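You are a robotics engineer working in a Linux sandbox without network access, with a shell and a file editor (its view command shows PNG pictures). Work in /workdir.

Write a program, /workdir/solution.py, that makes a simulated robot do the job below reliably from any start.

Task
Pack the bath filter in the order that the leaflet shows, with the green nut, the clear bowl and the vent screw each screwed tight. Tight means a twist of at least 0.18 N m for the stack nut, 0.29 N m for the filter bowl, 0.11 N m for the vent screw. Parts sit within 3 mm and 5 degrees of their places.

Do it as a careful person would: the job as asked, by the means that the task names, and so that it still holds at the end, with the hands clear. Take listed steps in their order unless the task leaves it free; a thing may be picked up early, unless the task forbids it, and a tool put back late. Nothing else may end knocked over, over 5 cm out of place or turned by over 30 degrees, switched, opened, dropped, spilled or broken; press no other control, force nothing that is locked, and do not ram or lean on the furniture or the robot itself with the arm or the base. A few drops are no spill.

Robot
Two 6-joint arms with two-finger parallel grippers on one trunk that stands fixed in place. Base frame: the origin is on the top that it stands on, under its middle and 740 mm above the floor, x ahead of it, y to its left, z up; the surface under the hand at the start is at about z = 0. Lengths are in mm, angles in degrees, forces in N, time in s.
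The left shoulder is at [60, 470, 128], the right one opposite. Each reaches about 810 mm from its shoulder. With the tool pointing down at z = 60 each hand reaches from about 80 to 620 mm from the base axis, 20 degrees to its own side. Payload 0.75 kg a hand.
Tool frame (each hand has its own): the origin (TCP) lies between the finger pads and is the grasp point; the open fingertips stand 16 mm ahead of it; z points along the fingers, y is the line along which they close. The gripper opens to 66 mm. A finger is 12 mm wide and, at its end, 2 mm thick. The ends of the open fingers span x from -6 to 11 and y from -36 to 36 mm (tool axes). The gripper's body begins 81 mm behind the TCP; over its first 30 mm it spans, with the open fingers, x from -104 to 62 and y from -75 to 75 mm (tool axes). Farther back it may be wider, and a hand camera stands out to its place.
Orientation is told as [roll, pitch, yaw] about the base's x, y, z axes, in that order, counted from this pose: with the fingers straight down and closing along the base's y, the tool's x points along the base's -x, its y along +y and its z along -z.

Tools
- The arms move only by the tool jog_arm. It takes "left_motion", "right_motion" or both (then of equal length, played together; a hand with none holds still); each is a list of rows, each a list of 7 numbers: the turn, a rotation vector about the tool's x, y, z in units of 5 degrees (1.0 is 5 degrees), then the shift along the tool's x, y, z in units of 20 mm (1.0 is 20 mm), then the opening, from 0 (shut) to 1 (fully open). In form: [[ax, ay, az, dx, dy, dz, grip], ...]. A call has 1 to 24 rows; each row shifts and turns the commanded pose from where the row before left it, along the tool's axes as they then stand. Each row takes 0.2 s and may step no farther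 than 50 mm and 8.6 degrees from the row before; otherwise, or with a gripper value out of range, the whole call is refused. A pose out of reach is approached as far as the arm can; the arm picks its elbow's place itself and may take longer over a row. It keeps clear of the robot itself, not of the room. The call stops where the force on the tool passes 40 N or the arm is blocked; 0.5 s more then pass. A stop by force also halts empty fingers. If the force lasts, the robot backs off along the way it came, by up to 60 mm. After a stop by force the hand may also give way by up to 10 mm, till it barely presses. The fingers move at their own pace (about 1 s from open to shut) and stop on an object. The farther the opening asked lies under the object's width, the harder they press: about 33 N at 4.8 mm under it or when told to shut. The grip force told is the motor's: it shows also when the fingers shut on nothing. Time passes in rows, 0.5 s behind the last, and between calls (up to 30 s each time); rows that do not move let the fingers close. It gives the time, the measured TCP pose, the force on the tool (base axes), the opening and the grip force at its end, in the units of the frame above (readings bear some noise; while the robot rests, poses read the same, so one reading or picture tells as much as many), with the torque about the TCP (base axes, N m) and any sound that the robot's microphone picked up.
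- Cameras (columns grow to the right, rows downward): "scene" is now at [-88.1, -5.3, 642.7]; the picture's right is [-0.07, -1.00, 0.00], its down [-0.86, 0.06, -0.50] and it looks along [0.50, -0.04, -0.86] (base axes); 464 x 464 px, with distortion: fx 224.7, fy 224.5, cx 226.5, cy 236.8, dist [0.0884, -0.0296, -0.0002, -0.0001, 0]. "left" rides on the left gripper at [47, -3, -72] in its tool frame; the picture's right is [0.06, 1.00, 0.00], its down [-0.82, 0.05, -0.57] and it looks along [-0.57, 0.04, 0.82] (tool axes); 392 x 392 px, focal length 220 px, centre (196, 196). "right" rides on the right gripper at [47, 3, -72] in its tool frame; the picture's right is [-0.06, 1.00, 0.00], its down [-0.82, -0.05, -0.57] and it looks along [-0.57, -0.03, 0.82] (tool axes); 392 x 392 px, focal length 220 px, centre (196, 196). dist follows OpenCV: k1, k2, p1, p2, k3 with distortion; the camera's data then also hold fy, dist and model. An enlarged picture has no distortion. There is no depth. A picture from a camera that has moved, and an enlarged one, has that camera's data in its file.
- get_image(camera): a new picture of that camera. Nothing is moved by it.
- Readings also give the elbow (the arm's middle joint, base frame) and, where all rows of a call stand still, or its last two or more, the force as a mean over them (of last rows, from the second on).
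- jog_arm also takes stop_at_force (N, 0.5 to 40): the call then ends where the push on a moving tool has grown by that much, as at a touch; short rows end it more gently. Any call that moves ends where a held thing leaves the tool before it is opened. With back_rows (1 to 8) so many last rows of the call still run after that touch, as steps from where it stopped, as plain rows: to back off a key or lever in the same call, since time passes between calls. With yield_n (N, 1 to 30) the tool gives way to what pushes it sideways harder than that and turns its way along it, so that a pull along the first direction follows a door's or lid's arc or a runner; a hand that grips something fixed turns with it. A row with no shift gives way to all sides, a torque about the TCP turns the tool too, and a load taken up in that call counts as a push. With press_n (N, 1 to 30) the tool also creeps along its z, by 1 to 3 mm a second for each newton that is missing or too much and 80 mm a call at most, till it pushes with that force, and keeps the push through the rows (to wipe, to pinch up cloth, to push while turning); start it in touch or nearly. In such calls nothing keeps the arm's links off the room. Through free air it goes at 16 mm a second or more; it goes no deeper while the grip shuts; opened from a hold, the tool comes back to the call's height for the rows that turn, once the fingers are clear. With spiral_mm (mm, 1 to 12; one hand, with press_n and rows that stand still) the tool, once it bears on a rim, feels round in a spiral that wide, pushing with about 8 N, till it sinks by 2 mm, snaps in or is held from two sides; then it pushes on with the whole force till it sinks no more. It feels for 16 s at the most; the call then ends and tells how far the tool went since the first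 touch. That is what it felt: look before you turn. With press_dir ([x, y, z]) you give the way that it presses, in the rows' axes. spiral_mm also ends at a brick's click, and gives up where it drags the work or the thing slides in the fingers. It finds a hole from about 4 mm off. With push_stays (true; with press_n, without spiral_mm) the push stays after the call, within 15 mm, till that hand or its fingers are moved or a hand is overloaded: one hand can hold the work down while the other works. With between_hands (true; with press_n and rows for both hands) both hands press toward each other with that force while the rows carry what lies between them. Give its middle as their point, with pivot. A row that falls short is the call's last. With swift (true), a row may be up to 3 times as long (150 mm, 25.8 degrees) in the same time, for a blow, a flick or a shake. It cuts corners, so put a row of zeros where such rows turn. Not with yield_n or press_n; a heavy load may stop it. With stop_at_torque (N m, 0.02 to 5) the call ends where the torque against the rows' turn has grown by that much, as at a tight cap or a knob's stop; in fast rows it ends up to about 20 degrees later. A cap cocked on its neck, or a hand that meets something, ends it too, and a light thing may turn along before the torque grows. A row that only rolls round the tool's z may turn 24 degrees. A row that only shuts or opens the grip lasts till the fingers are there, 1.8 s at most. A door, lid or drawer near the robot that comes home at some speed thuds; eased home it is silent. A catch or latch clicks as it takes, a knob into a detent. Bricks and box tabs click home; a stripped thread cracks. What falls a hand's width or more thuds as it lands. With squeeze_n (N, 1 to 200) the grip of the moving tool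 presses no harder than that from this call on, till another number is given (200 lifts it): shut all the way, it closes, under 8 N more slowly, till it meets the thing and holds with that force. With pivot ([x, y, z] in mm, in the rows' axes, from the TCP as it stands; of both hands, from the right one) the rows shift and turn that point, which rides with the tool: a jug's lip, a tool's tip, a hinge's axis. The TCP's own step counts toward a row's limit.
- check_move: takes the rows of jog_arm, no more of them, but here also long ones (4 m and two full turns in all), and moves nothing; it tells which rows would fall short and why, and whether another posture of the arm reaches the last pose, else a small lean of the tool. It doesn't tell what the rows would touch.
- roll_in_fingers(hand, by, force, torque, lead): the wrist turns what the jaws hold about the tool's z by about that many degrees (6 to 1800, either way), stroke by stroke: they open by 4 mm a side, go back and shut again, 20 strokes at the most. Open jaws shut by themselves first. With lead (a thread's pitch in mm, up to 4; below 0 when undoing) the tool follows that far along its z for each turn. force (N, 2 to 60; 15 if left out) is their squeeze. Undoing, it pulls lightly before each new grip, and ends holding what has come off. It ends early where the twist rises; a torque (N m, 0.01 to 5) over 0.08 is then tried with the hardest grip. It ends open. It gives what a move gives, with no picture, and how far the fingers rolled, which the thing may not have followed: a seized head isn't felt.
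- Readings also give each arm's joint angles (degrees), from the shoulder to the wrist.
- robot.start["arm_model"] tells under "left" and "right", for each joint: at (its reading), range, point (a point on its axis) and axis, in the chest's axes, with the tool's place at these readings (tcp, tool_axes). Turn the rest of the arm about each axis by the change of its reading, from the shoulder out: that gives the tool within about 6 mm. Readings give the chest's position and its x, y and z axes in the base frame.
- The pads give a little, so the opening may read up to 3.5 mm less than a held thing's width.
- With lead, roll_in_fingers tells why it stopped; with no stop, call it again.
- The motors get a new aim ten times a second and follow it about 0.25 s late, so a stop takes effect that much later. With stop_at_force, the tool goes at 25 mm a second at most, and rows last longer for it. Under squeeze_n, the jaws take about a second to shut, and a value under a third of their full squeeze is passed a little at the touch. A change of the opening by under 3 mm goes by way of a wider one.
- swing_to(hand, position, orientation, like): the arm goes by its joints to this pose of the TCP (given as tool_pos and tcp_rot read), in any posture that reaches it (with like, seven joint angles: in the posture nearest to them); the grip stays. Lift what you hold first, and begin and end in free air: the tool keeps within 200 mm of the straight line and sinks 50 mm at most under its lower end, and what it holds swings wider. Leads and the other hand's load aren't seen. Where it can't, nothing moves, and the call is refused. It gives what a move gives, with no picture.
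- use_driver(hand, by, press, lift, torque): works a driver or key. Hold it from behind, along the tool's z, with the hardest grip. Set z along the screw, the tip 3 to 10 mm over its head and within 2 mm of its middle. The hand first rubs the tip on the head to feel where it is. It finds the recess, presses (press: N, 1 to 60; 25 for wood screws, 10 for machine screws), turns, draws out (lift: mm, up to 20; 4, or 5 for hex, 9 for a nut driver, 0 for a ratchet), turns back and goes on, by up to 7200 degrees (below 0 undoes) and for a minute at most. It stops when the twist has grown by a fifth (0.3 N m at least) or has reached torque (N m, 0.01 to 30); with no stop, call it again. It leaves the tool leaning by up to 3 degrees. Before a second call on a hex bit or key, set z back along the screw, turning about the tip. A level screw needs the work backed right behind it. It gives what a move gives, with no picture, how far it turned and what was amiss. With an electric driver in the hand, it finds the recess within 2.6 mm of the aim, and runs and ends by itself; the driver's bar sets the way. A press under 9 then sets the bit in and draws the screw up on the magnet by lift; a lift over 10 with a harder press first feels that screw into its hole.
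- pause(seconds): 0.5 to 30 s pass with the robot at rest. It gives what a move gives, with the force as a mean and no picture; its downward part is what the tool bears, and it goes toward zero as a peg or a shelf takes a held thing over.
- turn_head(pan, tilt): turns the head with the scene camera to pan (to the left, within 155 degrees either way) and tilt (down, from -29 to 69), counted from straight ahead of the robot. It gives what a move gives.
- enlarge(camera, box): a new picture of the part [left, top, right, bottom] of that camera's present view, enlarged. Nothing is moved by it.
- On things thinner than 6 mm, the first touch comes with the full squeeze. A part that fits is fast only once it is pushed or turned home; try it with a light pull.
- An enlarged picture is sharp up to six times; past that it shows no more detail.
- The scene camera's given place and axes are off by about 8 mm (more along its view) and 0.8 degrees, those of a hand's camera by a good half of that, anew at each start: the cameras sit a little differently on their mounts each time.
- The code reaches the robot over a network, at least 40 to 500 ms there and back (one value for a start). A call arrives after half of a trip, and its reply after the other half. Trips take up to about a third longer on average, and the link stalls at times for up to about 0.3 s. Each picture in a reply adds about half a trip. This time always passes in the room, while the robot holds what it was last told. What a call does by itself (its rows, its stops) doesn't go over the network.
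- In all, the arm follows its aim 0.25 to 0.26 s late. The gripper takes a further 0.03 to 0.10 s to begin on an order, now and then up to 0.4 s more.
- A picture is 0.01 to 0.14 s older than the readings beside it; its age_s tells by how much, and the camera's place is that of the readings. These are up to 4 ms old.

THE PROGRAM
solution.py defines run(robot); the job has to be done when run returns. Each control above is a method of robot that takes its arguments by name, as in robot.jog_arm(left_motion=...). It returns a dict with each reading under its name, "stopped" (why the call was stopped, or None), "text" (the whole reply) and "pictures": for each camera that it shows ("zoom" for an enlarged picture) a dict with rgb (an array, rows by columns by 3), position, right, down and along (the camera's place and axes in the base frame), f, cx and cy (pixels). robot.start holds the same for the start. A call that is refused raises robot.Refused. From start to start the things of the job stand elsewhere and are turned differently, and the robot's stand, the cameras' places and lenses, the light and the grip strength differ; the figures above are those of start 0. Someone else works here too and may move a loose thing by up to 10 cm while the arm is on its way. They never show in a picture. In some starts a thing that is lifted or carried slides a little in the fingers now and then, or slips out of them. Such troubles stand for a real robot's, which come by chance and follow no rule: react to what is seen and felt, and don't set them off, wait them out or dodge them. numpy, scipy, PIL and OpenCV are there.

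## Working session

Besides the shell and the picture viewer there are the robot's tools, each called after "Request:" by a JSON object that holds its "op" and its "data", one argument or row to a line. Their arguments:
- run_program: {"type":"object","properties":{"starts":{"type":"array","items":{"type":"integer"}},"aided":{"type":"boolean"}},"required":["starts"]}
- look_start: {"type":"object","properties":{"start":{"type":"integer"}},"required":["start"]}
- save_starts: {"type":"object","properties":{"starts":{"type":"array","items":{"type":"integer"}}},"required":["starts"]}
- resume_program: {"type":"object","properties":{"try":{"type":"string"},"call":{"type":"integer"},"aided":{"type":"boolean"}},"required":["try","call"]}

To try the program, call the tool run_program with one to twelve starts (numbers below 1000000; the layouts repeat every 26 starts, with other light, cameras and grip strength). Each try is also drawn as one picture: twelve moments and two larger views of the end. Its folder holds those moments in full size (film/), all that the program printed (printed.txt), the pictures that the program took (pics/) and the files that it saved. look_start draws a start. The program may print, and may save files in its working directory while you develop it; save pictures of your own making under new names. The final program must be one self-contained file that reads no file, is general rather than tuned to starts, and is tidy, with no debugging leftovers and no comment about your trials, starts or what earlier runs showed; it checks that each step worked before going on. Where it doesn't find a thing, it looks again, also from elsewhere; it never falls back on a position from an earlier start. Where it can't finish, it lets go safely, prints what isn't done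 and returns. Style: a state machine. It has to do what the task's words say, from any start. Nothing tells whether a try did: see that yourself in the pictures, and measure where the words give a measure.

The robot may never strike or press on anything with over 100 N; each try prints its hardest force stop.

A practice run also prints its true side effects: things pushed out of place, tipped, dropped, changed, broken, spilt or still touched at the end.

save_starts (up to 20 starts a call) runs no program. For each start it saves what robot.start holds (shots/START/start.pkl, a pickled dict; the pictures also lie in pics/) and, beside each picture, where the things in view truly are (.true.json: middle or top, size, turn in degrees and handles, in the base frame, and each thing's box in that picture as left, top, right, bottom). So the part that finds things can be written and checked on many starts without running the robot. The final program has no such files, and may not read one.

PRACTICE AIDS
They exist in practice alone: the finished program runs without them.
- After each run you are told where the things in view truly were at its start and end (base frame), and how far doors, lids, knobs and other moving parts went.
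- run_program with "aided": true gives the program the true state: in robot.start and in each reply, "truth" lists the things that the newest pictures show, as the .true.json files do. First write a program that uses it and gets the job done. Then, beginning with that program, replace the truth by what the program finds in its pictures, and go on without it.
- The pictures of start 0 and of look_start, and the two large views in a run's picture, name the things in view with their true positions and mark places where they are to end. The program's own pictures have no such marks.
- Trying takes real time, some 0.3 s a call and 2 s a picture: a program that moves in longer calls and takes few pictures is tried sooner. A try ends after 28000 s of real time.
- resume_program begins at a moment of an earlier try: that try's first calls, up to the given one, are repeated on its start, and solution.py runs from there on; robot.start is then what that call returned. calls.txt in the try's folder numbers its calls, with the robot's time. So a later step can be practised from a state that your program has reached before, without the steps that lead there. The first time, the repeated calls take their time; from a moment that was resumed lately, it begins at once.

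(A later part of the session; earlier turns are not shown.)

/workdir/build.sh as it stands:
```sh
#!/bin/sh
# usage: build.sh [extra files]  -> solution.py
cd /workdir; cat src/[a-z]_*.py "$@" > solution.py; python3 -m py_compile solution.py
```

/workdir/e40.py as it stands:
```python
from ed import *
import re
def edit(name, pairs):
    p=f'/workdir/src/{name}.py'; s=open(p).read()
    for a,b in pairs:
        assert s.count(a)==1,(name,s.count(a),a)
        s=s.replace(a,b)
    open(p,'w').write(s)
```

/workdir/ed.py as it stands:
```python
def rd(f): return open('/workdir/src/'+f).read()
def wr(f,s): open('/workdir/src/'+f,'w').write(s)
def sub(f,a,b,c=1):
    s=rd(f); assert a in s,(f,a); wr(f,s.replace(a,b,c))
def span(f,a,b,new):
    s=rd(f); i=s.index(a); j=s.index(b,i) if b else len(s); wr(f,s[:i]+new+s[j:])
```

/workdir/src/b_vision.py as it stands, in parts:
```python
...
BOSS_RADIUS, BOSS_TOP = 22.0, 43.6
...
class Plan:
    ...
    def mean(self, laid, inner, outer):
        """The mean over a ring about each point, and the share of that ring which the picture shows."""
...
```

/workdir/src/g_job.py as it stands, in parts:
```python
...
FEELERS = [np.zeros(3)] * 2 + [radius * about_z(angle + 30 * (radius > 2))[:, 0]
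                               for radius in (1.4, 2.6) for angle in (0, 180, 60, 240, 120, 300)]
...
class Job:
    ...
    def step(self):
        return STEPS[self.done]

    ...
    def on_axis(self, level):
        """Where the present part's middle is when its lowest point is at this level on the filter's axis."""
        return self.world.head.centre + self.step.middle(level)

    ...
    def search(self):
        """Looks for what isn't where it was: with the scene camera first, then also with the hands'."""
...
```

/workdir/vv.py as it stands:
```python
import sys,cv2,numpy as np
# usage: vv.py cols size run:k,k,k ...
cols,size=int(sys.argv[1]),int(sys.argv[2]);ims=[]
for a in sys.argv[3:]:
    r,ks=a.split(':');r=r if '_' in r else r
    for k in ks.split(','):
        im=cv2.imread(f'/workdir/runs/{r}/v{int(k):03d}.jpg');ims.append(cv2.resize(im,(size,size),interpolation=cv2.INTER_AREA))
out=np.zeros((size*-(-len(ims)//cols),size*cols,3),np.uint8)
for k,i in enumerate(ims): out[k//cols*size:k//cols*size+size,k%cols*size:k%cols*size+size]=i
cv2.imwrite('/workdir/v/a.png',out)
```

Request:
{"op": "resume_program", "data": {
  "try": "047_start157",
  "call": 552
}}

```text
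start 157: the program ran to its end; ended at 1573 s after 350 calls; force stops 1, the hardest at 40 N; side effects: none; picture: runs/052_start157/film.png
truly, at the start (base frame, mm): seal ring middle [425.0, 0.0, 14.0], turned -90.0 degrees; grid disc middle [494.0, 132.0, 4.0], turned 112.0 degrees; felt pad middle [132.0, -92.0, 4.0], turned 54.0 degrees; grid disc middle [285.0, 20.0, 4.0], turned 83.0 degrees; carbon pad middle [267.0, -48.0, 4.0], turned 95.0 degrees; grid disc middle [364.0, 89.0, 4.0], turned 127.0 degrees; felt pad middle [44.0, -340.0, 4.0], turned 151.0 degrees; grid disc middle [197.0, 88.0, 4.0], turned -84.0 degrees; carbon pad middle [426.0, -99.0, 4.0], turned 149.0 degrees; grid disc middle [389.0, -270.0, 4.0], turned 36.0 degrees; felt pad middle [211.0, -401.0, 4.0], turned 52.0 degrees; press disc middle [277.0, -294.0, 4.0], turned 27.0 degrees; stack nut middle [229.0, -127.0, 7.0], turned -9.0 degrees; filter bowl middle [310.0, -415.0, 65.0], turned 109.0 degrees; vent screw middle [391.0, -346.0, 11.0], turned 66.0 degrees; trial rack middle [305.0, 430.0, 70.0], turned -90.0 degrees
truly, at the end (base frame, mm): seal ring middle [315.0, -150.0, 32.0], turned -112.0 degrees; grid disc middle [315.0, -150.0, 112.0], turned 12.0 degrees; felt pad middle [315.0, -150.0, 56.0], turned 30.0 degrees; grid disc middle [316.0, -150.0, 48.0], turned 74.0 degrees; carbon pad middle [315.0, -150.0, 72.0], turned 80.0 degrees; grid disc middle [316.0, -150.0, 96.0], turned 119.0 degrees; felt pad middle [315.0, -151.0, 120.0], turned -61.0 degrees; grid disc middle [315.0, -149.0, 80.0], turned -106.0 degrees; carbon pad middle [315.0, -150.0, 104.0], turned 164.0 degrees; grid disc middle [315.0, -150.0, 64.0], turned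 57.0 degrees; felt pad middle [316.0, -150.0, 88.0], turned -170.0 degrees; press disc middle [315.0, -151.0, 127.0], turned 49.0 degrees; stack nut middle [315.0, -150.0, 138.0], turned 84.0 degrees; filter bowl middle [315.0, -150.0, 99.0], turned 147.0 degrees; vent screw middle [315.0, -150.0, 168.0], turned 38.0 degrees; trial rack middle [305.0, 430.0, 70.0], turned -90.0 degrees
The filter is packed, and its nut, bowl and vent screw are tight.
ended at step 15 peak MB 125 cpu 10
```

```bash
cd /workdir && cut -c1-170 runs/052_start157/log.txt | grep -vE "regrip|stroke|== screw" | head -120
```

```text
 552  757.0 == choose 12
 552  757.0 choose stack nut right [ 454.44 -171.26    9.  ] 2.36 147.14 0.00 False
 552  757.0 == approach 12
 555    0.0 look ([ 2.16  0.56 -6.98], 1.00, 0.96, 180.00, 0.00) () [v1]
 555    0.0 == choose 12
 555    0.0 choose stack nut right [ 457.47 -171.37    5.  ] 0.33 136.92 38.00 True
 555    0.0 == approach 12
 558    0.0 look ([-0.48  0.75 -0.36], 1.00, 1.00, 180.00, 0.00) () [v2]
 558    0.0 == grasp 12
 560    0.0 rod ([-0.28  0.11 -0.36], 1.00, 0.89) [v3]
 561  771.4   sink [ 0.12  1.05 -0.05]
 561  771.4   centre [ 0.12  1.05 -0.05]
 561  771.4 force [0.4 1.8 4.6]
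 562  772.6 shut 25.10 [-1.27  0.19  1.06]
 563  774.0 == set_aside 12
 563  774.0 aside [ 200.   -275.     14.15] 4.32
 567  787.0   sink [ 0.24 -1.35 -0.11]
 570  790.0 == choose 12
 570  790.0 choose stack nut right [ 199.66 -273.67   14.15] 8.00 0.00 38.00 True
 570  790.0 == approach 12
 574    0.0 look ([-0.49 -3.45 -4.32], 1.00, 0.93, 90.00, 5.09) () [v4]
 574    0.0 == grasp 12
 576    0.0 rod ([ 0.03 -0.09 -1.9 ], 1.00, 0.99) [v5]
 577  802.1   sink [ 0.35  1.1  -0.38]
 577  802.1   centre [ 0.35  1.1  -0.38]
 577  802.1 force [0.9 0.1 4.6]
 578  803.4 shut 25.30 [0.75 1.11 0.32]
 579  804.8 == set_aside 12
 579  804.8 aside [ 230.   -260.      9.73] 91.01
 583  816.7   sink [ 0.97  0.03 -0.29]
 586  820.0 == choose 12
 586  820.0 choose stack nut right [ 230.05 -260.96    9.73] 8.00 5.09 6.00 False
 586  820.0 == approach 12
 590    0.0 look ([-0.46 -1.26 -2.57], 1.00, 1.00, 0.00, 0.00) () [v6]
 590    0.0 == grasp 12
 592    0.0 rod ([ 0.12  0.12 -0.76], 1.00, 0.95) [v7]
 593  832.3   sink [ 0.35 -0.24  0.98]
 593  832.3   centre [ 0.35 -0.24  0.98]
 593  832.3 force [0.7 2.7 5.4]
 594  833.8 shut 25.30 [0.69 0.22 1.99]
 595  835.2 == carry 12
 596  838.9 == align 12
 601    0.0   error right [-1.13  1.   -0.45]
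 601    0.0   error left [-0.17 -0.07  0.25]
 601    0.0 rod [v8]
 601    0.0 rod [v9]
 601    0.0 held 25.10 ([ 0.77  1.21 -0.23], 5.62, 0.56, 0.79)
 601    0.0 == insert 12
 602  845.3   sink [-0.32 -0.29  0.05]
 602  845.3   centre [-0.32 -0.29  0.05]
 603  846.9 entered [0.54 0.19 7.45]
 603  846.9 == start_thread 12
 605  853.4 started 149.62 13.07 [-1.74  0.49 13.07] True 0.05
 691 STOP jog_arm stopped in row 24 (right hand): the torque grew by the amount asked; the commanded pose is now the measured one
 691 1100.8 == tighten 12
 693 1102.9   twist -55.84 0.43 25.20
 693 1102.9 == release 12
 697 1108.4 == inspect 12
 701    0.0 rod [v10]
 701    0.0 rod [v11]
 701    0.0 placed ([-0.27 -0.2   0.21], 0.00, 0.93, 0.74)
 702 1110.4 == choose 13
 702 1110.4 choose filter bowl right [ 305.4 -413.7   65. ] 8.00 12.92 24.00 False
 702 1110.4 == approach 13
 706    0.0 look ([ 7.33 -1.86 -4.82], 0.34, 0.96, 0.00, 0.00) () [v12]
 706    0.0 == grasp 13
 708    0.0 rod ([ 1.06  0.48 -1.89], 0.77, 0.55) [v13]
 709 1123.1   sink [ 0.74 -0.45  0.34]
 709 1123.1   centre [ 0.74 -0.45  0.34]
 709 1123.1 force [ 1.7 -0.8  5.7]
 710 1124.6 shut 55.00 [ 0.32 -0.46  0.94]
 711 1126.0 == carry 13
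 712 1129.6 == align 13
 717    0.0   error right None
 717    0.0   error left [0.15 0.06 0.08]
 717    0.0 rod [v14]
 717    0.0 rod [v15]
 717    0.0 held 55.00 ([2.2  1.26 4.44], 0.19, 0.62, 0.44)
 717    0.0 == insert 13
 719 1137.9   sink [ 0.52 -0.08  0.61]
 719 1137.9   centre [ 0.52 -0.08  0.61]
 720 1138.7   centre [-0.98  0.87  1.32]
 721 1139.5   centre [0.65 0.68 2.05]
 722 1140.3   centre [ 0.38  0.67 -0.16]
 723 1141.2   centre [ 0.01  0.28 -0.56]
 724 1142.8 entered [0.44 0.12 6.32]
 724 1142.8 == lower 13
 725 1143.6   sink [ 0.33  0.75 -0.38]
 726 1146.6   sink [ 0.08 -0.79 -4.1 ]
 728 STOP jog_arm stopped in row 2 (right hand): the force on the tool passed its limit at 40 N (the readings are from after the stop); the commanded pose is now the meas
 728 1149.1   sink [-0.14 -1.71 -5.18]
 731 1152.2   sink [-2.24  0.3  -5.43]
 733 1154.7   sink [-1.46 -0.39 -4.54]
 735 1157.1   sink [-3.25 -0.87 -6.66]
 737 1159.6   sink [-1.48  0.49 -6.08]
 739 1161.8   sink [-2.42 -2.01 -5.95]
 783 STOP jog_arm stopped in row 24 (right hand): the torque grew by the amount asked; the commanded pose is now the measured one
 783 1296.4 == tighten 13
 785 1298.7   twist 37.78 0.53 53.70
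 785 1298.7 == release 13
 789 1304.0 == inspect 13
 793    0.0 rod [v16]
 793    0.0 rod [v17]
 793    0.0 placed ([-0.32  0.28 -0.39], 0.00, 0.55, 0.40)
 794 1306.0 == choose 14
 794 1306.0 choose vent screw right [ 389.08 -346.56   14.  ] 7.33 -19.44 0.00 False
 794 1306.0 == approach 14
 798    0.0 look ([ 1.94 -0.05 -6.39], 1.00, 1.00, 0.00, 0.00) () [v18]
 798    0.0 == grasp 14
 800    0.0 rod ([ 2.75 -0.96 -5.52], 1.00, 0.85) [v19]
 801 1319.3   sink [-0.6   0.3  -0.07]
 801 1319.3   centre [-0.6   0.3  -0.07]
 801 1319.3 force [1.2 0.  5.5]
 802 1320.4 shut 22.60 [0.3  0.71 1.56]
 803 1321.8 == carry 14
 804 1327.4 == align 14
 809    0.0   error right [-0.91  0.79 -0.23]
 809    0.0   error left [-0.08 -0.03 -0.75]
 809    0.0 rod [v20]
 809    0.0 rod [v21]
```

```bash
cd /workdir && python3 vv.py 2 784 052_start157:14,15; for r in runs/04[457]_start*; do awk -v r=$r '/== align 13/{a=1} a&&/ held /{h=$0} /== lower 13/{l=1} l&&/sink/{s=$0} /== screw 13/{if(l){print r, substr(h,18,40), substr(s,14); exit}}' $r/log.txt; done
```

```text
runs/044_start104 53.90 ([-0.45 -0.2   2.74], 1.09, 0.58,   sink [-0.09 -0.17 -1.26]
runs/044_start106 55.00 ([ 0.66 -1.1   4.29], 0.23, 0.57,   sink [-0.93  0.88 -5.83]
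runs/044_start107 55.40 ([-0.89 -0.43  5.61], 0.74, 0.58,   sink [-0.01 -0.65 -4.09]
runs/044_start108 54.40 ([ 0.55 -0.18  1.75], 0.75, 0.59,   sink [ 0.4  -1.4  -3.23]
runs/044_start109 53.60 ([-1.79 -0.19  6.15], 1.15, 0.58,   sink [-0.54 -0.98 -3.34]
runs/044_start110 53.60 ([0.17 0.5  3.76], 0.50, 0.55, 0.5  sink [ 0.73  0.03 -1.99]
runs/044_start111 53.40 ([-0.82 -0.24  3.01], 0.96, 0.54,   sink [ 0.29 -0.33 -2.42]
runs/044_start112 54.10 ([-0.02 -0.18  5.89], 0.38, 0.57,   sink [ 1.29 -0.94 -5.89]
runs/044_start113 54.10 ([ 1.3  -0.18  4.82], 0.46, 0.59,   sink [-0.68  2.47 -2.64]
runs/044_start114 55.00 ([-1.3  -0.07  5.56], 0.51, 0.59,   sink [-1.22 -0.23 -4.22]
runs/044_start115 53.60 ([1.64 0.14 1.91], 1.03, 0.59, 0.4  sink [ 0.19  0.17 -0.74]
runs/045_start116 55.20 ([-1.96 -0.68  7.39], 0.11, 0.57,   sink [-0.91 -0.9  -5.11]
runs/045_start117 54.60 ([-0.91 -0.43  5.96], 0.32, 0.53,   sink [-0.95 -1.16 -5.81]
runs/045_start118 54.70 ([2.56 0.47 0.6 ], 0.54, 0.58, 0.4  sink [ 0.28  0.62 -0.98]
runs/045_start119 55.10 ([0.74 0.23 4.76], 0.09, 0.57, 0.4  sink [-0.92 -1.15 -3.33]
runs/045_start120 54.90 ([-0.88 -0.83  2.04], 0.60, 0.57,   sink [-0.33  0.83 -2.06]
runs/045_start121 55.00 ([0.46 0.18 5.01], 1.04, 0.57, 0.5  sink [ 0.59  0.3  -0.71]
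runs/045_start122 55.20 ([-0.79  0.76  6.1 ], 0.31, 0.57,   sink [ 1.33 -1.38 -2.64]
runs/045_start123 54.10 ([ 1.35 -0.56  4.41], 0.33, 0.58,   sink [-0.87 -0.71 -4.86]
runs/045_start124 53.60 ([-0.89 -0.25  2.08], 0.94, 0.54,   sink [ 0.26  0.24 -1.85]
runs/045_start125 55.10 ([ 0.27 -0.57  4.48], 0.59, 0.59,   sink [-1.9  -1.14 -7.8 ]
runs/045_start131 54.30 ([0.51 0.23 4.17], 0.55, 0.58, 0.6  sink [-0.49 -0.56 -6.68]
runs/047_start140 54.90 ([-0.97 -0.57  2.95], 0.61, 0.54,   sink [-0.03  0.29 -1.86]
runs/047_start141 53.50 ([ 0.87 -0.29  1.68], 0.99, 0.57,   sink [ 0.34  0.19 -0.88]
runs/047_start142 55.20 ([-2.6 -0.   5.5], 1.52, 0.58, 0.4  sink [ 0.11 -1.09 -6.17]
runs/047_start143 54.70 ([-0.5   0.5   4.43], 0.46, 0.53,   sink [-0.13 -0.02 -1.59]
runs/047_start144 54.20 ([ 0.33  0.68 -0.16], 1.40, 0.58,   sink [ 1.33 -0.42  1.41]
runs/047_start145 55.30 ([ 1.2  -0.18  3.86], 0.60, 0.59,   sink [ 0.66  0.51 -2.47]
runs/047_start146 54.60 ([-1.65 -0.17  4.75], 0.58, 0.52,   sink [-2.27 -0.79 -5.82]
runs/047_start149 54.30 ([-2.05 -0.07  5.82], 0.78, 0.58,   sink [ 0.52 -0.92 -5.39]
runs/047_start173 54.20 ([-0.47 -0.75  6.15], 0.07, 0.59,   sink [-0.88 -1.32 -5.22]
runs/047_start174 55.20 ([-0.04 -0.2   7.83], 0.53, 0.53,   sink [-0.38 -1.12 -5.58]
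```

View /workdir/v/a.png

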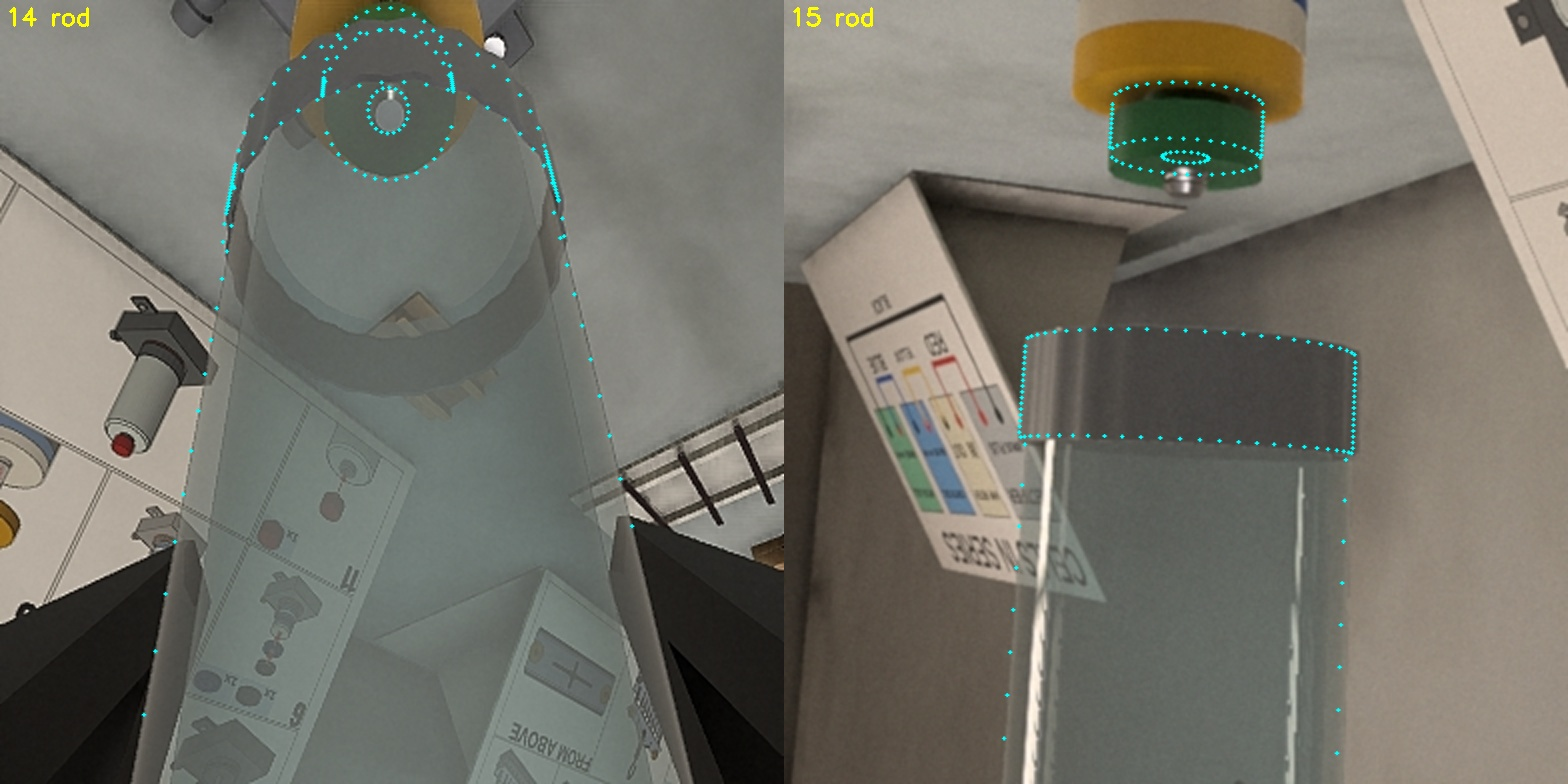

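```bash
cd /workdir && python3 - <<'EOF'
from e40 import edit
edit('f_plan', [("BOSS_TOP, 36.5, 30.2","BOSS_TOP, 33.5, 30.2")])
edit('g_job', [('''        """Leads the part down to where it rests."""''','''        """Leads the part down to where it rests; what goes round the boss is left to settle the last millimetres."""'''),
("""            goal = self.on_axis(level + 0.5)
""","""            round_boss = level < BOSS_TOP
            goal = self.on_axis(level + (3.5 if round_boss else 0.5))
"""),
("""FEELERS[2:8] if step.kind != "seal ring" else []:""","""[] if round_boss else FEELERS[2:8]:""")])
EOF
cat > an48.py <<'EOF'
import glob,re,numpy as np,sys,collections
D=collections.defaultdict(list)
for r in sorted(sum([glob.glob(f'runs/{p}_start*') for p in sys.argv[1:]],[])):
    L=open(r+'/log.txt').read().split('\n')
    for i,l in enumerate(L):
        m=re.search(r'== lower (\d+)',l)
        if m:
            j=i+1;z=[]
            while '==' not in L[j]:
                if 'sink' in L[j]: z.append(float(L[j].replace(']',' ').split()[-1]))
                j+=1
            D[int(m.group(1))].append((len(z),z[-1],min(z)))
for k in sorted(D):
    a=np.array(D[k]);print(k,len(a),'sinks mean %.1f max %d'%(a[:,0].mean(),a[:,0].max()),'last',np.percentile(a[:,1],[0,10,50,90,100]).round(1),'many',(a[:,0]>5).sum())
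EOF
python3 an48.py 044 045 047
```

```text
0 36 sinks mean 4.2 max 14 last [-7.5 -3.9 -2.   0.1  1.1] many 9
1 35 sinks mean 2.8 max 8 last [-2.  -0.8 -0.2  0.5  0.9] many 2
2 35 sinks mean 3.0 max 8 last [-2.9 -0.8 -0.4  0.2  0.4] many 3
3 35 sinks mean 2.6 max 8 last [-1.6 -0.9 -0.2  0.4  1. ] many 2
4 35 sinks mean 3.5 max 9 last [-3.4 -0.8 -0.2  0.7  1.7] many 6
5 35 sinks mean 2.9 max 8 last [-2.1 -0.7 -0.1  0.5  1. ] many 1
6 35 sinks mean 3.0 max 9 last [-0.8 -0.6 -0.1  0.6  0.8] many 2
7 35 sinks mean 2.7 max 10 last [-0.8 -0.5 -0.   0.6  2.3] many 1
8 35 sinks mean 2.5 max 5 last [-1.  -0.6 -0.1  0.7  1.3] many 0
9 35 sinks mean 3.3 max 9 last [-2.5 -0.6  0.2  1.1  1.5] many 3
10 34 sinks mean 3.1 max 14 last [-0.8 -0.4  0.1  0.9  1.2] many 3
11 34 sinks mean 1.5 max 5 last [-2.7 -2.2 -0.1  0.4  1.1] many 0
13 32 sinks mean 6.8 max 15 last [-7.8 -5.9 -3.3 -0.9  1.4] many 19
```

```bash
cd /workdir && ./build.sh devrun.py && python3 chk.py
```

```text
undefined set()
unused ['persistent_id', 'persistent_load']
unknown attrs {'__dict__'}
unused attrs set()
```

Request:
{"op": "run_program", "data": {
  "starts": [190,200,183,199,175,176,177,178,179,180,181,182]
}}

```text
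start 190: the program ran to its end; ended at 1407 s after 775 calls; force stops 0; side effects: none; picture: runs/053_start190/film.png
truly, at the start (base frame, mm): seal ring middle [475.0, 150.0, 14.0], turned -90.0 degrees; grid disc middle [160.0, 76.0, 4.0], turned 139.0 degrees; felt pad middle [456.0, -210.0, 4.0], turned 57.0 degrees; grid disc middle [275.0, 75.0, 4.0], turned -5.0 degrees; carbon pad middle [190.0, -277.0, 4.0], turned 83.0 degrees; grid disc middle [479.0, 20.0, 4.0], turned -12.0 degrees; felt pad middle [384.0, -104.0, 4.0], turned 6.0 degrees; grid disc middle [359.0, 126.0, 4.0], turned -6.0 degrees; carbon pad middle [480.0, -110.0, 4.0], turned 40.0 degrees; grid disc middle [350.0, -180.0, 4.0], turned 134.0 degrees; felt pad middle [154.0, -126.0, 4.0], turned -26.0 degrees; press disc middle [489.0, -331.0, 4.0], turned 125.0 degrees; stack nut middle [361.0, 208.0, 7.0], turned -73.0 degrees; filter bowl middle [291.0, -35.0, 65.0], turned 171.0 degrees; vent screw middle [311.0, -107.0, 11.0], turned -27.0 degrees; trial strip middle [299.0, 342.0, 14.0], turned -93.0 degrees
truly, at the end (base frame, mm): seal ring middle [364.0, 0.0, 32.0], turned -103.0 degrees; grid disc middle [365.0, -1.0, 96.0], turned 125.0 degrees; felt pad middle [365.0, 0.0, 120.0], turned 80.0 degrees; grid disc middle [365.0, 0.0, 48.0], turned -27.0 degrees; carbon pad middle [365.0, 0.0, 104.0], turned 52.0 degrees; grid disc middle [365.0, -1.0, 80.0], turned -42.0 degrees; felt pad middle [365.0, 0.0, 88.0], turned -25.0 degrees; grid disc middle [365.0, 0.0, 64.0], turned -44.0 degrees; carbon pad middle [365.0, -1.0, 72.0], turned -19.0 degrees; grid disc middle [365.0, 0.0, 112.0], turned 146.0 degrees; felt pad middle [365.0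, -1.0, 56.0], turned -31.0 degrees; press disc middle [365.0, 0.0, 128.0], turned 170.0 degrees; stack nut middle [365.0, 0.0, 138.0], turned 176.0 degrees; filter bowl middle [365.0, 0.0, 99.0], turned 160.0 degrees; vent screw middle [365.0, 0.0, 168.0], turned -111.0 degrees; rectifier middle [285.0, -635.0, 59.0], turned -90.0 degrees
The filter is packed, and its nut, bowl and vent screw are tight.
ended at step 15 peak MB 253 cpu 44

start 200: the program ran to its end; ended at 1813 s after 845 calls; force stops 0; side effects: none; picture: runs/053_start200/film.png
truly, at the start (base frame, mm): seal ring middle [475.0, 100.0, 14.0], turned -90.0 degrees; grid disc middle [157.0, -34.0, 4.0], turned 151.0 degrees; felt pad middle [422.0, -371.0, 4.0], turned 105.0 degrees; grid disc middle [200.0, 81.0, 4.0], turned 70.0 degrees; carbon pad middle [382.0, -253.0, 4.0], turned -32.0 degrees; grid disc middle [364.0, 123.0, 4.0], turned 19.0 degrees; felt pad middle [466.0, -97.0, 4.0], turned 51.0 degrees; grid disc middle [254.0, -159.0, 4.0], turned -107.0 degrees; carbon pad middle [254.0, -231.0, 4.0], turned -21.0 degrees; grid disc middle [159.0, -136.0, 4.0], turned 148.0 degrees; felt pad middle [291.0, -368.0, 4.0], turned 97.0 degrees; press disc middle [455.0, -233.0, 4.0], turned -161.0 degrees; stack nut middle [446.0, 14.0, 7.0], turned -170.0 degrees; filter bowl middle [288.0, -38.0, 65.0], turned -59.0 degrees; vent screw middle [372.0, -175.0, 11.0], turned 151.0 degrees; trial strip middle [265.0, 292.0, 14.0], turned -93.0 degrees
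truly, at the end (base frame, mm): seal ring middle [365.0, -50.0, 32.0], turned -69.0 degrees; grid disc middle [366.0, -50.0, 48.0], turned 122.0 degrees; felt pad middle [365.0, -50.0, 88.0], turned 143.0 degrees; grid disc middle [365.0, -50.0, 80.0], turned 47.0 degrees; carbon pad middle [365.0, -50.0, 72.0], turned -14.0 degrees; grid disc middle [365.0, -50.0, 96.0], turned 33.0 degrees; felt pad middle [365.0, -50.0, 120.0], turned 18.0 degrees; grid disc middle [365.0, -50.0, 64.0], turned -83.0 degrees; carbon pad middle [364.0, -50.0, 104.0], turned -67.0 degrees; grid disc middle [365.0, -51.0, 112.0], turned 170.0 degrees; felt pad middle [365.0, -50.0, 56.0], turned 125.0 degrees; press disc middle [365.0, -50.0, 128.0], turned -150.0 degrees; stack nut middle [365.0, -50.0, 139.0], turned -58.0 degrees; filter bowl middle [365.0, -50.0, 99.0], turned -88.0 degrees; vent screw middle [365.0, -50.0, 168.0], turned 62.0 degrees; trial rack middle [355.0, 530.0, 70.0], turned -90.0 degrees
The filter is packed, and its nut, bowl and vent screw are tight.
ended at step 15 peak MB 258 cpu 43

start 183: the program ran to its end; ended at 1408 s after 863 calls; force stops 1, the hardest at 40 N; side effects: none; picture: runs/053_start183/film.png
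truly, at the start (base frame, mm): seal ring middle [425.0, 0.0, 14.0], turned -90.0 degrees; grid disc middle [494.0, 132.0, 4.0], turned 112.0 degrees; felt pad middle [132.0, -92.0, 4.0], turned 54.0 degrees; grid disc middle [285.0, 20.0, 4.0], turned 83.0 degrees; carbon pad middle [267.0, -48.0, 4.0], turned 95.0 degrees; grid disc middle [364.0, 89.0, 4.0], turned 127.0 degrees; felt pad middle [44.0, -340.0, 4.0], turned 151.0 degrees; grid disc middle [197.0, 88.0, 4.0], turned -84.0 degrees; carbon pad middle [426.0, -99.0, 4.0], turned 149.0 degrees; grid disc middle [389.0, -270.0, 4.0], turned 36.0 degrees; felt pad middle [211.0, -401.0, 4.0], turned 52.0 degrees; press disc middle [277.0, -294.0, 4.0], turned 27.0 degrees; stack nut middle [229.0, -127.0, 7.0], turned -9.0 degrees; filter bowl middle [310.0, -415.0, 65.0], turned 109.0 degrees; vent screw middle [391.0, -346.0, 11.0], turned 66.0 degrees; trial rack middle [305.0, 430.0, 70.0], turned -90.0 degrees
truly, at the end (base frame, mm): seal ring middle [315.0, -149.0, 32.0], turned -120.0 degrees; grid disc middle [315.0, -150.0, 112.0], turned 73.0 degrees; felt pad middle [315.0, -150.0, 56.0], turned 27.0 degrees; grid disc middle [314.0, -150.0, 64.0], turned 73.0 degrees; carbon pad middle [315.0, -151.0, 72.0], turned 74.0 degrees; grid disc middle [315.0, -150.0, 96.0], turned 119.0 degrees; felt pad middle [315.0, -150.0, 120.0], turned -63.0 degrees; grid disc middle [315.0, -150.0, 80.0], turned -107.0 degrees; carbon pad middle [315.0, -150.0, 104.0], turned 146.0 degrees; grid disc middle [315.0, -149.0, 48.0], turned 75.0 degrees; felt pad middle [315.0, -150.0, 88.0], turned -170.0 degrees; press disc middle [315.0, -150.0, 128.0], turned 50.0 degrees; stack nut middle [315.0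, -150.0, 138.0], turned 173.0 degrees; filter bowl middle [203.0, -303.0, 28.0], turned 143.0 degrees; vent screw middle [391.0, -346.0, 11.0], turned 66.0 degrees; trial rack middle [305.0, 430.0, 70.0], turned -90.0 degrees
Not done: filter bowl, vent screw
ended at step 13 peak MB 260 cpu 57

start 199: the program ran to its end; ended at 1428 s after 801 calls; force stops 0; side effects: none; picture: runs/053_start199/film.png
truly, at the start (base frame, mm): seal ring middle [475.0, 100.0, 14.0], turned -90.0 degrees; grid disc middle [308.0, 60.0, 4.0], turned 58.0 degrees; felt pad middle [116.0, -197.0, 4.0], turned 31.0 degrees; grid disc middle [549.0, 213.0, 4.0], turned -136.0 degrees; carbon pad middle [132.0, -277.0, 4.0], turned -165.0 degrees; grid disc middle [169.0, 162.0, 4.0], turned 161.0 degrees; felt pad middle [285.0, -178.0, 4.0], turned -149.0 degrees; grid disc middle [382.0, 151.0, 4.0], turned 155.0 degrees; carbon pad middle [426.0, -358.0, 4.0], turned -98.0 degrees; grid disc middle [380.0, 62.0, 4.0], turned 84.0 degrees; felt pad middle [118.0, -47.0, 4.0], turned 141.0 degrees; press disc middle [467.0, -133.0, 4.0], turned -82.0 degrees; stack nut middle [182.0, -104.0, 7.0], turned -26.0 degrees; filter bowl middle [475.0, 18.0, 65.0], turned 174.0 degrees; vent screw middle [375.0, 91.0, 10.0], turned -86.0 degrees; trial strip middle [299.0, 292.0, 14.0], turned -93.0 degrees
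truly, at the end (base frame, mm): seal ring middle [365.0, -50.0, 32.0], turned -70.0 degrees; grid disc middle [365.0, -50.0, 48.0], turned 46.0 degrees; felt pad middle [365.0, -50.0, 88.0], turned 62.0 degrees; grid disc middle [365.0, -49.0, 112.0], turned 149.0 degrees; carbon pad middle [365.0, -50.0, 72.0], turned 121.0 degrees; grid disc middle [365.0, -50.0, 80.0], turned 138.0 degrees; felt pad middle [366.0, -50.0, 120.0], turned -155.0 degrees; grid disc middle [365.0, -50.0, 64.0], turned 143.0 degrees; carbon pad middle [365.0, -50.0, 104.0], turned -52.0 degrees; grid disc middle [366.0, -50.0, 96.0], turned 100.0 degrees; felt pad middle [365.0, -50.0, 56.0], turned 113.0 degrees; press disc middle [365.0, -50.0, 128.0], turned -58.0 degrees; stack nut middle [365.0, -50.0, 138.0], turned 114.0 degrees; filter bowl middle [365.0, -50.0, 99.0], turned 116.0 degrees; vent screw middle [365.0, -50.0, 168.0], turned 48.0 degrees; trial rack middle [355.0, 530.0, 70.0], turned -90.0 degrees
The filter is packed, and its nut, bowl and vent screw are tight.
ended at step 15 peak MB 249 cpu 46

start 175: the program ran to its end; ended at 1397 s after 740 calls; force stops 0; side effects: none; picture: runs/053_start175/film.png
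truly, at the start (base frame, mm): seal ring middle [475.0, 0.0, 14.0], turned -90.0 degrees; grid disc middle [182.0, -110.0, 4.0], turned -171.0 degrees; felt pad middle [346.0, -272.0, 4.0], turned -2.0 degrees; grid disc middle [458.0, -106.0, 4.0], turned 0.0 degrees; carbon pad middle [96.0, -185.0, 4.0], turned -81.0 degrees; grid disc middle [393.0, 106.0, 4.0], turned -71.0 degrees; felt pad middle [344.0, -459.0, 4.0], turned 159.0 degrees; grid disc middle [112.0, 36.0, 4.0], turned -84.0 degrees; carbon pad middle [193.0, -185.0, 4.0], turned 45.0 degrees; grid disc middle [349.0, -22.0, 4.0], turned -129.0 degrees; felt pad middle [429.0, -306.0, 4.0], turned 19.0 degrees; press disc middle [280.0, -312.0, 4.0], turned -26.0 degrees; stack nut middle [200.0, 20.0, 7.0], turned 158.0 degrees; filter bowl middle [469.0, -218.0, 65.0], turned -109.0 degrees; vent screw middle [253.0, -128.0, 11.0], turned -89.0 degrees; trial rack middle [355.0, 430.0, 70.0], turned -90.0 degrees
truly, at the end (base frame, mm): seal ring middle [364.0, -150.0, 32.0], turned -121.0 degrees; grid disc middle [365.0, -150.0, 48.0], turned 160.0 degrees; felt pad middle [365.0, -150.0, 88.0], turned 24.0 degrees; grid disc middle [365.0, -150.0, 112.0], turned -36.0 degrees; carbon pad middle [365.0, -150.0, 72.0], turned -156.0 degrees; grid disc middle [365.0, -150.0, 80.0], turned -59.0 degrees; felt pad middle [364.0, -150.0, 120.0], turned -176.0 degrees; grid disc middle [365.0, -150.0, 96.0], turned -131.0 degrees; carbon pad middle [365.0, -150.0, 104.0], turned 67.0 degrees; grid disc middle [364.0, -150.0, 64.0], turned -141.0 degrees; felt pad middle [364.0, -150.0, 56.0], turned 40.0 degrees; press disc middle [364.0, -150.0, 127.0], turned -28.0 degrees; stack nut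 middle [365.0, -150.0, 138.0], turned 162.0 degrees; filter bowl middle [365.0, -150.0, 99.0], turned -115.0 degrees; vent screw middle [365.0, -150.0, 168.0], turned 146.0 degrees; trial rack middle [355.0, 430.0, 70.0], turned -90.0 degrees
The filter is packed, and its nut, bowl and vent screw are tight.
ended at step 15 peak MB 255 cpu 41

start 176: the program ran to its end; ended at 1446 s after 767 calls; force stops 0; side effects: none; picture: runs/053_start176/film.png
truly, at the start (base frame, mm): seal ring middle [475.0, 50.0, 14.0], turned -90.0 degrees; grid disc middle [160.0, 22.0, 4.0], turned 86.0 degrees; felt pad middle [203.0, -107.0, 4.0], turned -179.0 degrees; grid disc middle [382.0, 136.0, 4.0], turned 166.0 degrees; carbon pad middle [292.0, -97.0, 4.0], turned 11.0 degrees; grid disc middle [325.0, -207.0, 4.0], turned -29.0 degrees; felt pad middle [167.0, -189.0, 4.0], turned 27.0 degrees; grid disc middle [260.0, 181.0, 4.0], turned -158.0 degrees; carbon pad middle [481.0, -92.0, 4.0], turned -55.0 degrees; grid disc middle [337.0, 13.0, 4.0], turned -94.0 degrees; felt pad middle [404.0, 36.0, 4.0], turned -72.0 degrees; press disc middle [276.0, -346.0, 4.0], turned 43.0 degrees; stack nut middle [307.0, 93.0, 7.0], turned -93.0 degrees; filter bowl middle [479.0, -312.0, 65.0], turned -26.0 degrees; vent screw middle [260.0, 73.0, 11.0], turned -142.0 degrees; trial strip middle [265.0, 242.0, 14.0], turned -93.0 degrees
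truly, at the end (base frame, mm): seal ring middle [365.0, -99.0, 32.0], turned -120.0 degrees; grid disc middle [365.0, -100.0, 48.0], turned 59.0 degrees; felt pad middle [365.0, -100.0, 120.0], turned 123.0 degrees; grid disc middle [365.0, -100.0, 96.0], turned 75.0 degrees; carbon pad middle [365.0, -100.0, 104.0], turned 43.0 degrees; grid disc middle [364.0, -100.0, 80.0], turned -33.0 degrees; felt pad middle [365.0, -100.0, 88.0], turned -13.0 degrees; grid disc middle [364.0, -100.0, 112.0], turned 165.0 degrees; carbon pad middle [365.0, -100.0, 72.0], turned -36.0 degrees; grid disc middle [365.0, -100.0, 64.0], turned -111.0 degrees; felt pad middle [365.0, -100.0, 56.0], turned -77.0 degrees; press disc middle [365.0, -100.0, 127.0], turned 43.0 degrees; stack nut middle [365.0, -100.0, 138.0], turned 113.0 degrees; filter bowl middle [365.0, -100.0, 99.0], turned -4.0 degrees; vent screw middle [365.0, -100.0, 168.0], turned 98.0 degrees; trial rack middle [355.0, 480.0, 70.0], turned -90.0 degrees
The filter is packed, and its nut, bowl and vent screw are tight.
ended at step 15 peak MB 254 cpu 42

start 177: the program ran to its end; ended at 1336 s after 736 calls; force stops 0; side effects: none; picture: runs/053_start177/film.png
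truly, at the start (base frame, mm): seal ring middle [475.0, 0.0, 14.0], turned -90.0 degrees; grid disc middle [289.0, 31.0, 4.0], turned -157.0 degrees; felt pad middle [482.0, -358.0, 4.0], turned -171.0 degrees; grid disc middle [215.0, -104.0, 4.0], turned 61.0 degrees; carbon pad middle [227.0, -419.0, 4.0], turned -55.0 degrees; grid disc middle [183.0, 14.0, 4.0], turned 42.0 degrees; felt pad middle [308.0, -267.0, 4.0], turned -120.0 degrees; grid disc middle [133.0, -198.0, 4.0], turned -177.0 degrees; carbon pad middle [327.0, -44.0, 4.0], turned -41.0 degrees; grid disc middle [237.0, -299.0, 4.0], turned 174.0 degrees; felt pad middle [442.0, -433.0, 4.0], turned -167.0 degrees; press disc middle [398.0, -309.0, 4.0], turned 94.0 degrees; stack nut middle [457.0, -99.0, 7.0], turned -147.0 degrees; filter bowl middle [472.0, -211.0, 65.0], turned 178.0 degrees; vent screw middle [489.0, -292.0, 11.0], turned 16.0 degrees; trial rack middle [355.0, 430.0, 70.0], turned -90.0 degrees
truly, at the end (base frame, mm): seal ring middle [365.0, -150.0, 32.0], turned -121.0 degrees; grid disc middle [365.0, -150.0, 64.0], turned -176.0 degrees; felt pad middle [365.0, -150.0, 88.0], turned -142.0 degrees; grid disc middle [365.0, -150.0, 48.0], turned 21.0 degrees; carbon pad middle [365.0, -150.0, 104.0], turned 69.0 degrees; grid disc middle [365.0, -150.0, 80.0], turned 14.0 degrees; felt pad middle [365.0, -150.0, 56.0], turned -112.0 degrees; grid disc middle [365.0, -150.0, 96.0], turned 145.0 degrees; carbon pad middle [365.0, -149.0, 72.0], turned -53.0 degrees; grid disc middle [365.0, -150.0, 112.0], turned -176.0 degrees; felt pad middle [365.0, -150.0, 120.0], turned -126.0 degrees; press disc middle [365.0, -151.0, 128.0], turned 115.0 degrees; stack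 nut middle [365.0, -150.0, 139.0], turned -16.0 degrees; filter bowl middle [365.0, -150.0, 99.0], turned -177.0 degrees; vent screw middle [365.0, -150.0, 168.0], turned 170.0 degrees; trial rack middle [355.0, 430.0, 70.0], turned -90.0 degrees
The filter is packed, and its nut, bowl and vent screw are tight.
ended at step 15 peak MB 263 cpu 40

start 178: the program ran to its end; ended at 1641 s after 778 calls; force stops 0; side effects: none; picture: runs/053_start178/film.png
truly, at the start (base frame, mm): seal ring middle [475.0, 100.0, 14.0], turned -90.0 degrees; grid disc middle [361.0, 84.0, 4.0], turned 96.0 degrees; felt pad middle [320.0, -256.0, 4.0], turned -18.0 degrees; grid disc middle [80.0, 43.0, 4.0], turned -80.0 degrees; carbon pad middle [389.0, -317.0, 4.0], turned -95.0 degrees; grid disc middle [275.0, -177.0, 4.0], turned 14.0 degrees; felt pad middle [142.0, -90.0, 4.0], turned 82.0 degrees; grid disc middle [473.0, 10.0, 4.0], turned 29.0 degrees; carbon pad middle [251.0, 18.0, 4.0], turned 111.0 degrees; grid disc middle [419.0, 186.0, 4.0], turned 59.0 degrees; felt pad middle [215.0, 113.0, 4.0], turned -166.0 degrees; press disc middle [128.0, -272.0, 4.0], turned 149.0 degrees; stack nut middle [213.0, -171.0, 7.0], turned 2.0 degrees; filter bowl middle [457.0, -149.0, 65.0], turned -50.0 degrees; vent screw middle [278.0, -85.0, 11.0], turned 57.0 degrees; trial strip middle [299.0, 292.0, 14.0], turned -93.0 degrees
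truly, at the end (base frame, mm): seal ring middle [365.0, -50.0, 32.0], turned -70.0 degrees; grid disc middle [365.0, -49.0, 64.0], turned 83.0 degrees; felt pad middle [365.0, -50.0, 120.0], turned -22.0 degrees; grid disc middle [365.0, -50.0, 112.0], turned -38.0 degrees; carbon pad middle [365.0, -50.0, 104.0], turned -74.0 degrees; grid disc middle [365.0, -50.0, 96.0], turned 2.0 degrees; felt pad middle [365.0, -50.0, 56.0], turned 59.0 degrees; grid disc middle [365.0, -50.0, 48.0], turned 32.0 degrees; carbon pad middle [365.0, -50.0, 72.0], turned 96.0 degrees; grid disc middle [365.0, -50.0, 80.0], turned 40.0 degrees; felt pad middle [365.0, -50.0, 88.0], turned 167.0 degrees; press disc middle [365.0, -50.0, 128.0], turned 73.0 degrees; stack nut middle [365.0, -50.0, 138.0], turned 171.0 degrees; filter bowl middle [365.0, -50.0, 99.0], turned -41.0 degrees; vent screw middle [365.0, -50.0, 168.0], turned -150.0 degrees; trial rack middle [355.0, 530.0, 70.0], turned -90.0 degrees
The filter is packed, and its nut, bowl and vent screw are tight.
ended at step 15 peak MB 262 cpu 40

start 179: the program ran to its end; ended at 1521 s after 839 calls; force stops 0; side effects: none; picture: runs/053_start179/film.png
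truly, at the start (base frame, mm): seal ring middle [475.0, 150.0, 14.0], turned -90.0 degrees; grid disc middle [172.0, 116.0, 4.0], turned -118.0 degrees; felt pad middle [270.0, 15.0, 4.0], turned -56.0 degrees; grid disc middle [244.0, 226.0, 4.0], turned -167.0 degrees; carbon pad middle [448.0, -163.0, 4.0], turned -171.0 degrees; grid disc middle [476.0, 255.0, 4.0], turned 50.0 degrees; felt pad middle [273.0, -102.0, 4.0], turned -79.0 degrees; grid disc middle [254.0, 154.0, 4.0], turned 143.0 degrees; carbon pad middle [213.0, -242.0, 4.0], turned 48.0 degrees; grid disc middle [340.0, 119.0, 4.0], turned -105.0 degrees; felt pad middle [138.0, -44.0, 4.0], turned 133.0 degrees; press disc middle [88.0, -190.0, 4.0], turned -77.0 degrees; stack nut middle [293.0, -162.0, 7.0], turned 132.0 degrees; filter bowl middle [459.0, -52.0, 65.0], turned 94.0 degrees; vent screw middle [398.0, 224.0, 11.0], turned -173.0 degrees; trial strip middle [299.0, 342.0, 14.0], turned -93.0 degrees
truly, at the end (base frame, mm): seal ring middle [364.0, 1.0, 32.0], turned -71.0 degrees; grid disc middle [365.0, 1.0, 80.0], turned -147.0 degrees; felt pad middle [365.0, 0.0, 120.0], turned -51.0 degrees; grid disc middle [365.0, 0.0, 112.0], turned 168.0 degrees; grid disc middle [365.0, 0.0, 96.0], turned 14.0 degrees; carbon pad middle [365.0, 0.0, 104.0], turned 36.0 degrees; press disc middle [365.0, 0.0, 128.0], turned -42.0 degrees; stack nut middle [365.0, 0.0, 139.0], turned 171.0 degrees; filter bowl middle [365.0, 0.0, 99.0], turned 96.0 degrees; vent screw middle [365.0, 0.0, 168.0], turned -19.0 degrees; rectifier middle [285.0, -635.0, 59.0], turned -90.0 degrees; trial rack middle [355.0, 580.0, 70.0], turned -90.0 degrees; thumb nut middle [235.0, 430.0,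 7.0], turned -90.0 degrees; rack hanger middle [235.0, 580.0, 66.0], turned -88.0 degrees; trial strip middle [265.0, 342.0, 14.0], turned -93.0 degrees; trial strip middle [299.0, 342.0, 14.0], turned -93.0 degrees
The filter is packed, and its nut, bowl and vent screw are tight.
ended at step 15 peak MB 263 cpu 56

start 180: the program ran to its end; ended at 1365 s after 783 calls; force stops 0; side effects: none; picture: runs/053_start180/film.png
truly, at the start (base frame, mm): seal ring middle [475.0, 100.0, 14.0], turned -90.0 degrees; grid disc middle [236.0, 199.0, 4.0], turned 180.0 degrees; felt pad middle [295.0, -245.0, 4.0], turned -73.0 degrees; grid disc middle [149.0, -96.0, 4.0], turned -34.0 degrees; carbon pad middle [326.0, 112.0, 4.0], turned -46.0 degrees; grid disc middle [470.0, -55.0, 4.0], turned -164.0 degrees; felt pad middle [487.0, 19.0, 4.0], turned 99.0 degrees; grid disc middle [398.0, 81.0, 4.0], turned 18.0 degrees; carbon pad middle [142.0, -244.0, 4.0], turned 1.0 degrees; grid disc middle [150.0, 153.0, 4.0], turned -57.0 degrees; felt pad middle [479.0, -218.0, 4.0], turned 37.0 degrees; press disc middle [449.0, -146.0, 4.0], turned 83.0 degrees; stack nut middle [267.0, -4.0, 7.0], turned -25.0 degrees; filter bowl middle [494.0, -335.0, 65.0], turned 63.0 degrees; vent screw middle [243.0, 57.0, 11.0], turned 168.0 degrees; trial strip middle [299.0, 292.0, 14.0], turned -93.0 degrees
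truly, at the end (base frame, mm): seal ring middle [365.0, -51.0, 32.0], turned -71.0 degrees; grid disc middle [366.0, -50.0, 80.0], turned 141.0 degrees; felt pad middle [365.0, -49.0, 120.0], turned -82.0 degrees; grid disc middle [365.0, -50.0, 48.0], turned -56.0 degrees; carbon pad middle [365.0, -49.0, 72.0], turned -58.0 degrees; grid disc middle [365.0, -50.0, 112.0], turned 118.0 degrees; felt pad middle [365.0, -50.0, 56.0], turned 129.0 degrees; grid disc middle [365.0, -50.0, 96.0], turned 4.0 degrees; carbon pad middle [365.0, -50.0, 104.0], turned -50.0 degrees; grid disc middle [365.0, -49.0, 64.0], turned -85.0 degrees; felt pad middle [365.0, -50.0, 88.0], turned 76.0 degrees; press disc middle [366.0, -50.0, 127.0], turned 97.0 degrees; stack nut middle [365.0, -50.0, 138.0], turned 142.0 degrees; filter bowl middle [365.0, -50.0, 99.0], turned 77.0 degrees; vent screw middle [365.0, -50.0, 168.0], turned 51.0 degrees; trial rack middle [355.0, 530.0, 70.0], turned -90.0 degrees
The filter is packed, and its nut, bowl and vent screw are tight.
ended at step 15 peak MB 258 cpu 42

start 181: the program ran to its end; ended at 1428 s after 777 calls; force stops 0; side effects: none; picture: runs/053_start181/film.png
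truly, at the start (base frame, mm): seal ring middle [475.0, 100.0, 14.0], turned -90.0 degrees; grid disc middle [210.0, 184.0, 4.0], turned -108.0 degrees; felt pad middle [247.0, 23.0, 4.0], turned 3.0 degrees; grid disc middle [235.0, 103.0, 4.0], turned -158.0 degrees; carbon pad middle [263.0, -250.0, 4.0], turned 163.0 degrees; grid disc middle [505.0, 186.0, 4.0], turned -1.0 degrees; felt pad middle [370.0, -198.0, 4.0], turned -12.0 degrees; grid disc middle [109.0, -158.0, 4.0], turned 7.0 degrees; carbon pad middle [452.0, -139.0, 4.0], turned -25.0 degrees; grid disc middle [136.0, 34.0, 4.0], turned -19.0 degrees; felt pad middle [292.0, -65.0, 4.0], turned -139.0 degrees; press disc middle [281.0, -416.0, 4.0], turned 170.0 degrees; stack nut middle [387.0, 162.0, 7.0], turned 72.0 degrees; filter bowl middle [390.0, -341.0, 65.0], turned -140.0 degrees; vent screw middle [165.0, -86.0, 11.0], turned -171.0 degrees; trial strip middle [299.0, 292.0, 14.0], turned -93.0 degrees
truly, at the end (base frame, mm): seal ring middle [364.0, -50.0, 32.0], turned -75.0 degrees; grid disc middle [365.0, -50.0, 112.0], turned -129.0 degrees; felt pad middle [365.0, -50.0, 56.0], turned -15.0 degrees; grid disc middle [365.0, -50.0, 80.0], turned -177.0 degrees; carbon pad middle [365.0, -50.0, 104.0], turned 161.0 degrees; grid disc middle [365.0, -50.0, 96.0], turned -29.0 degrees; felt pad middle [365.0, -50.0, 88.0], turned -3.0 degrees; grid disc middle [364.0, -50.0, 64.0], turned -18.0 degrees; carbon pad middle [365.0, -50.0, 72.0], turned -14.0 degrees; grid disc middle [365.0, -49.0, 48.0], turned -48.0 degrees; felt pad middle [365.0, -50.0, 120.0], turned -172.0 degrees; press disc middle [365.0, -50.0, 128.0], turned 168.0 degrees; stack nut middle [365.0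, -50.0, 138.0], turned -150.0 degrees; filter bowl middle [365.0, -50.0, 99.0], turned -114.0 degrees; vent screw middle [365.0, -50.0, 168.0], turned 67.0 degrees; trial rack middle [355.0, 530.0, 70.0], turned -90.0 degrees
The filter is packed, and its nut, bowl and vent screw are tight.
ended at step 15 peak MB 255 cpu 42

start 182: the program ran to its end; ended at 1416 s after 728 calls; force stops 0; side effects: none; picture: runs/053_start182/film.png
truly, at the start (base frame, mm): seal ring middle [475.0, 100.0, 14.0], turned -90.0 degrees; grid disc middle [361.0, 166.0, 4.0], turned -105.0 degrees; felt pad middle [330.0, -359.0, 4.0], turned 174.0 degrees; grid disc middle [315.0, 66.0, 4.0], turned -96.0 degrees; carbon pad middle [195.0, -247.0, 4.0], turned 160.0 degrees; grid disc middle [187.0, -43.0, 4.0], turned -109.0 degrees; felt pad middle [409.0, 93.0, 4.0], turned -14.0 degrees; grid disc middle [438.0, 181.0, 4.0], turned -64.0 degrees; carbon pad middle [419.0, -140.0, 4.0], turned -101.0 degrees; grid disc middle [239.0, 189.0, 4.0], turned 37.0 degrees; felt pad middle [210.0, -327.0, 4.0], turned 160.0 degrees; press disc middle [316.0, -238.0, 4.0], turned -115.0 degrees; stack nut middle [461.0, -17.0, 7.0], turned -99.0 degrees; filter bowl middle [455.0, -234.0, 65.0], turned -99.0 degrees; vent screw middle [254.0, 69.0, 11.0], turned -8.0 degrees; trial strip middle [299.0, 292.0, 14.0], turned -93.0 degrees
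truly, at the end (base frame, mm): seal ring middle [365.0, -51.0, 32.0], turned -68.0 degrees; grid disc middle [365.0, -50.0, 64.0], turned -123.0 degrees; felt pad middle [365.0, -50.0, 88.0], turned -162.0 degrees; grid disc middle [365.0, -50.0, 96.0], turned -108.0 degrees; carbon pad middle [365.0, -50.0, 72.0], turned 147.0 degrees; grid disc middle [365.0, -50.0, 48.0], turned -92.0 degrees; felt pad middle [365.0, -50.0, 56.0], turned -14.0 degrees; grid disc middle [366.0, -50.0, 80.0], turned -83.0 degrees; carbon pad middle [365.0, -50.0, 104.0], turned -59.0 degrees; grid disc middle [365.0, -50.0, 112.0], turned 24.0 degrees; felt pad middle [365.0, -50.0, 120.0], turned 122.0 degrees; press disc middle [365.0, -50.0, 128.0], turned -104.0 degrees; stack nut middle [365.0, -50.0, 139.0], turned 28.0 degrees; filter bowl middle [365.0, -50.0, 99.0], turned -83.0 degrees; vent screw middle [365.0, -50.0, 168.0], turned -127.0 degrees; trial rack middle [355.0, 530.0, 70.0], turned -90.0 degrees
The filter is packed, and its nut, bowl and vent screw are tight.
ended at step 15 peak MB 258 cpu 41
```

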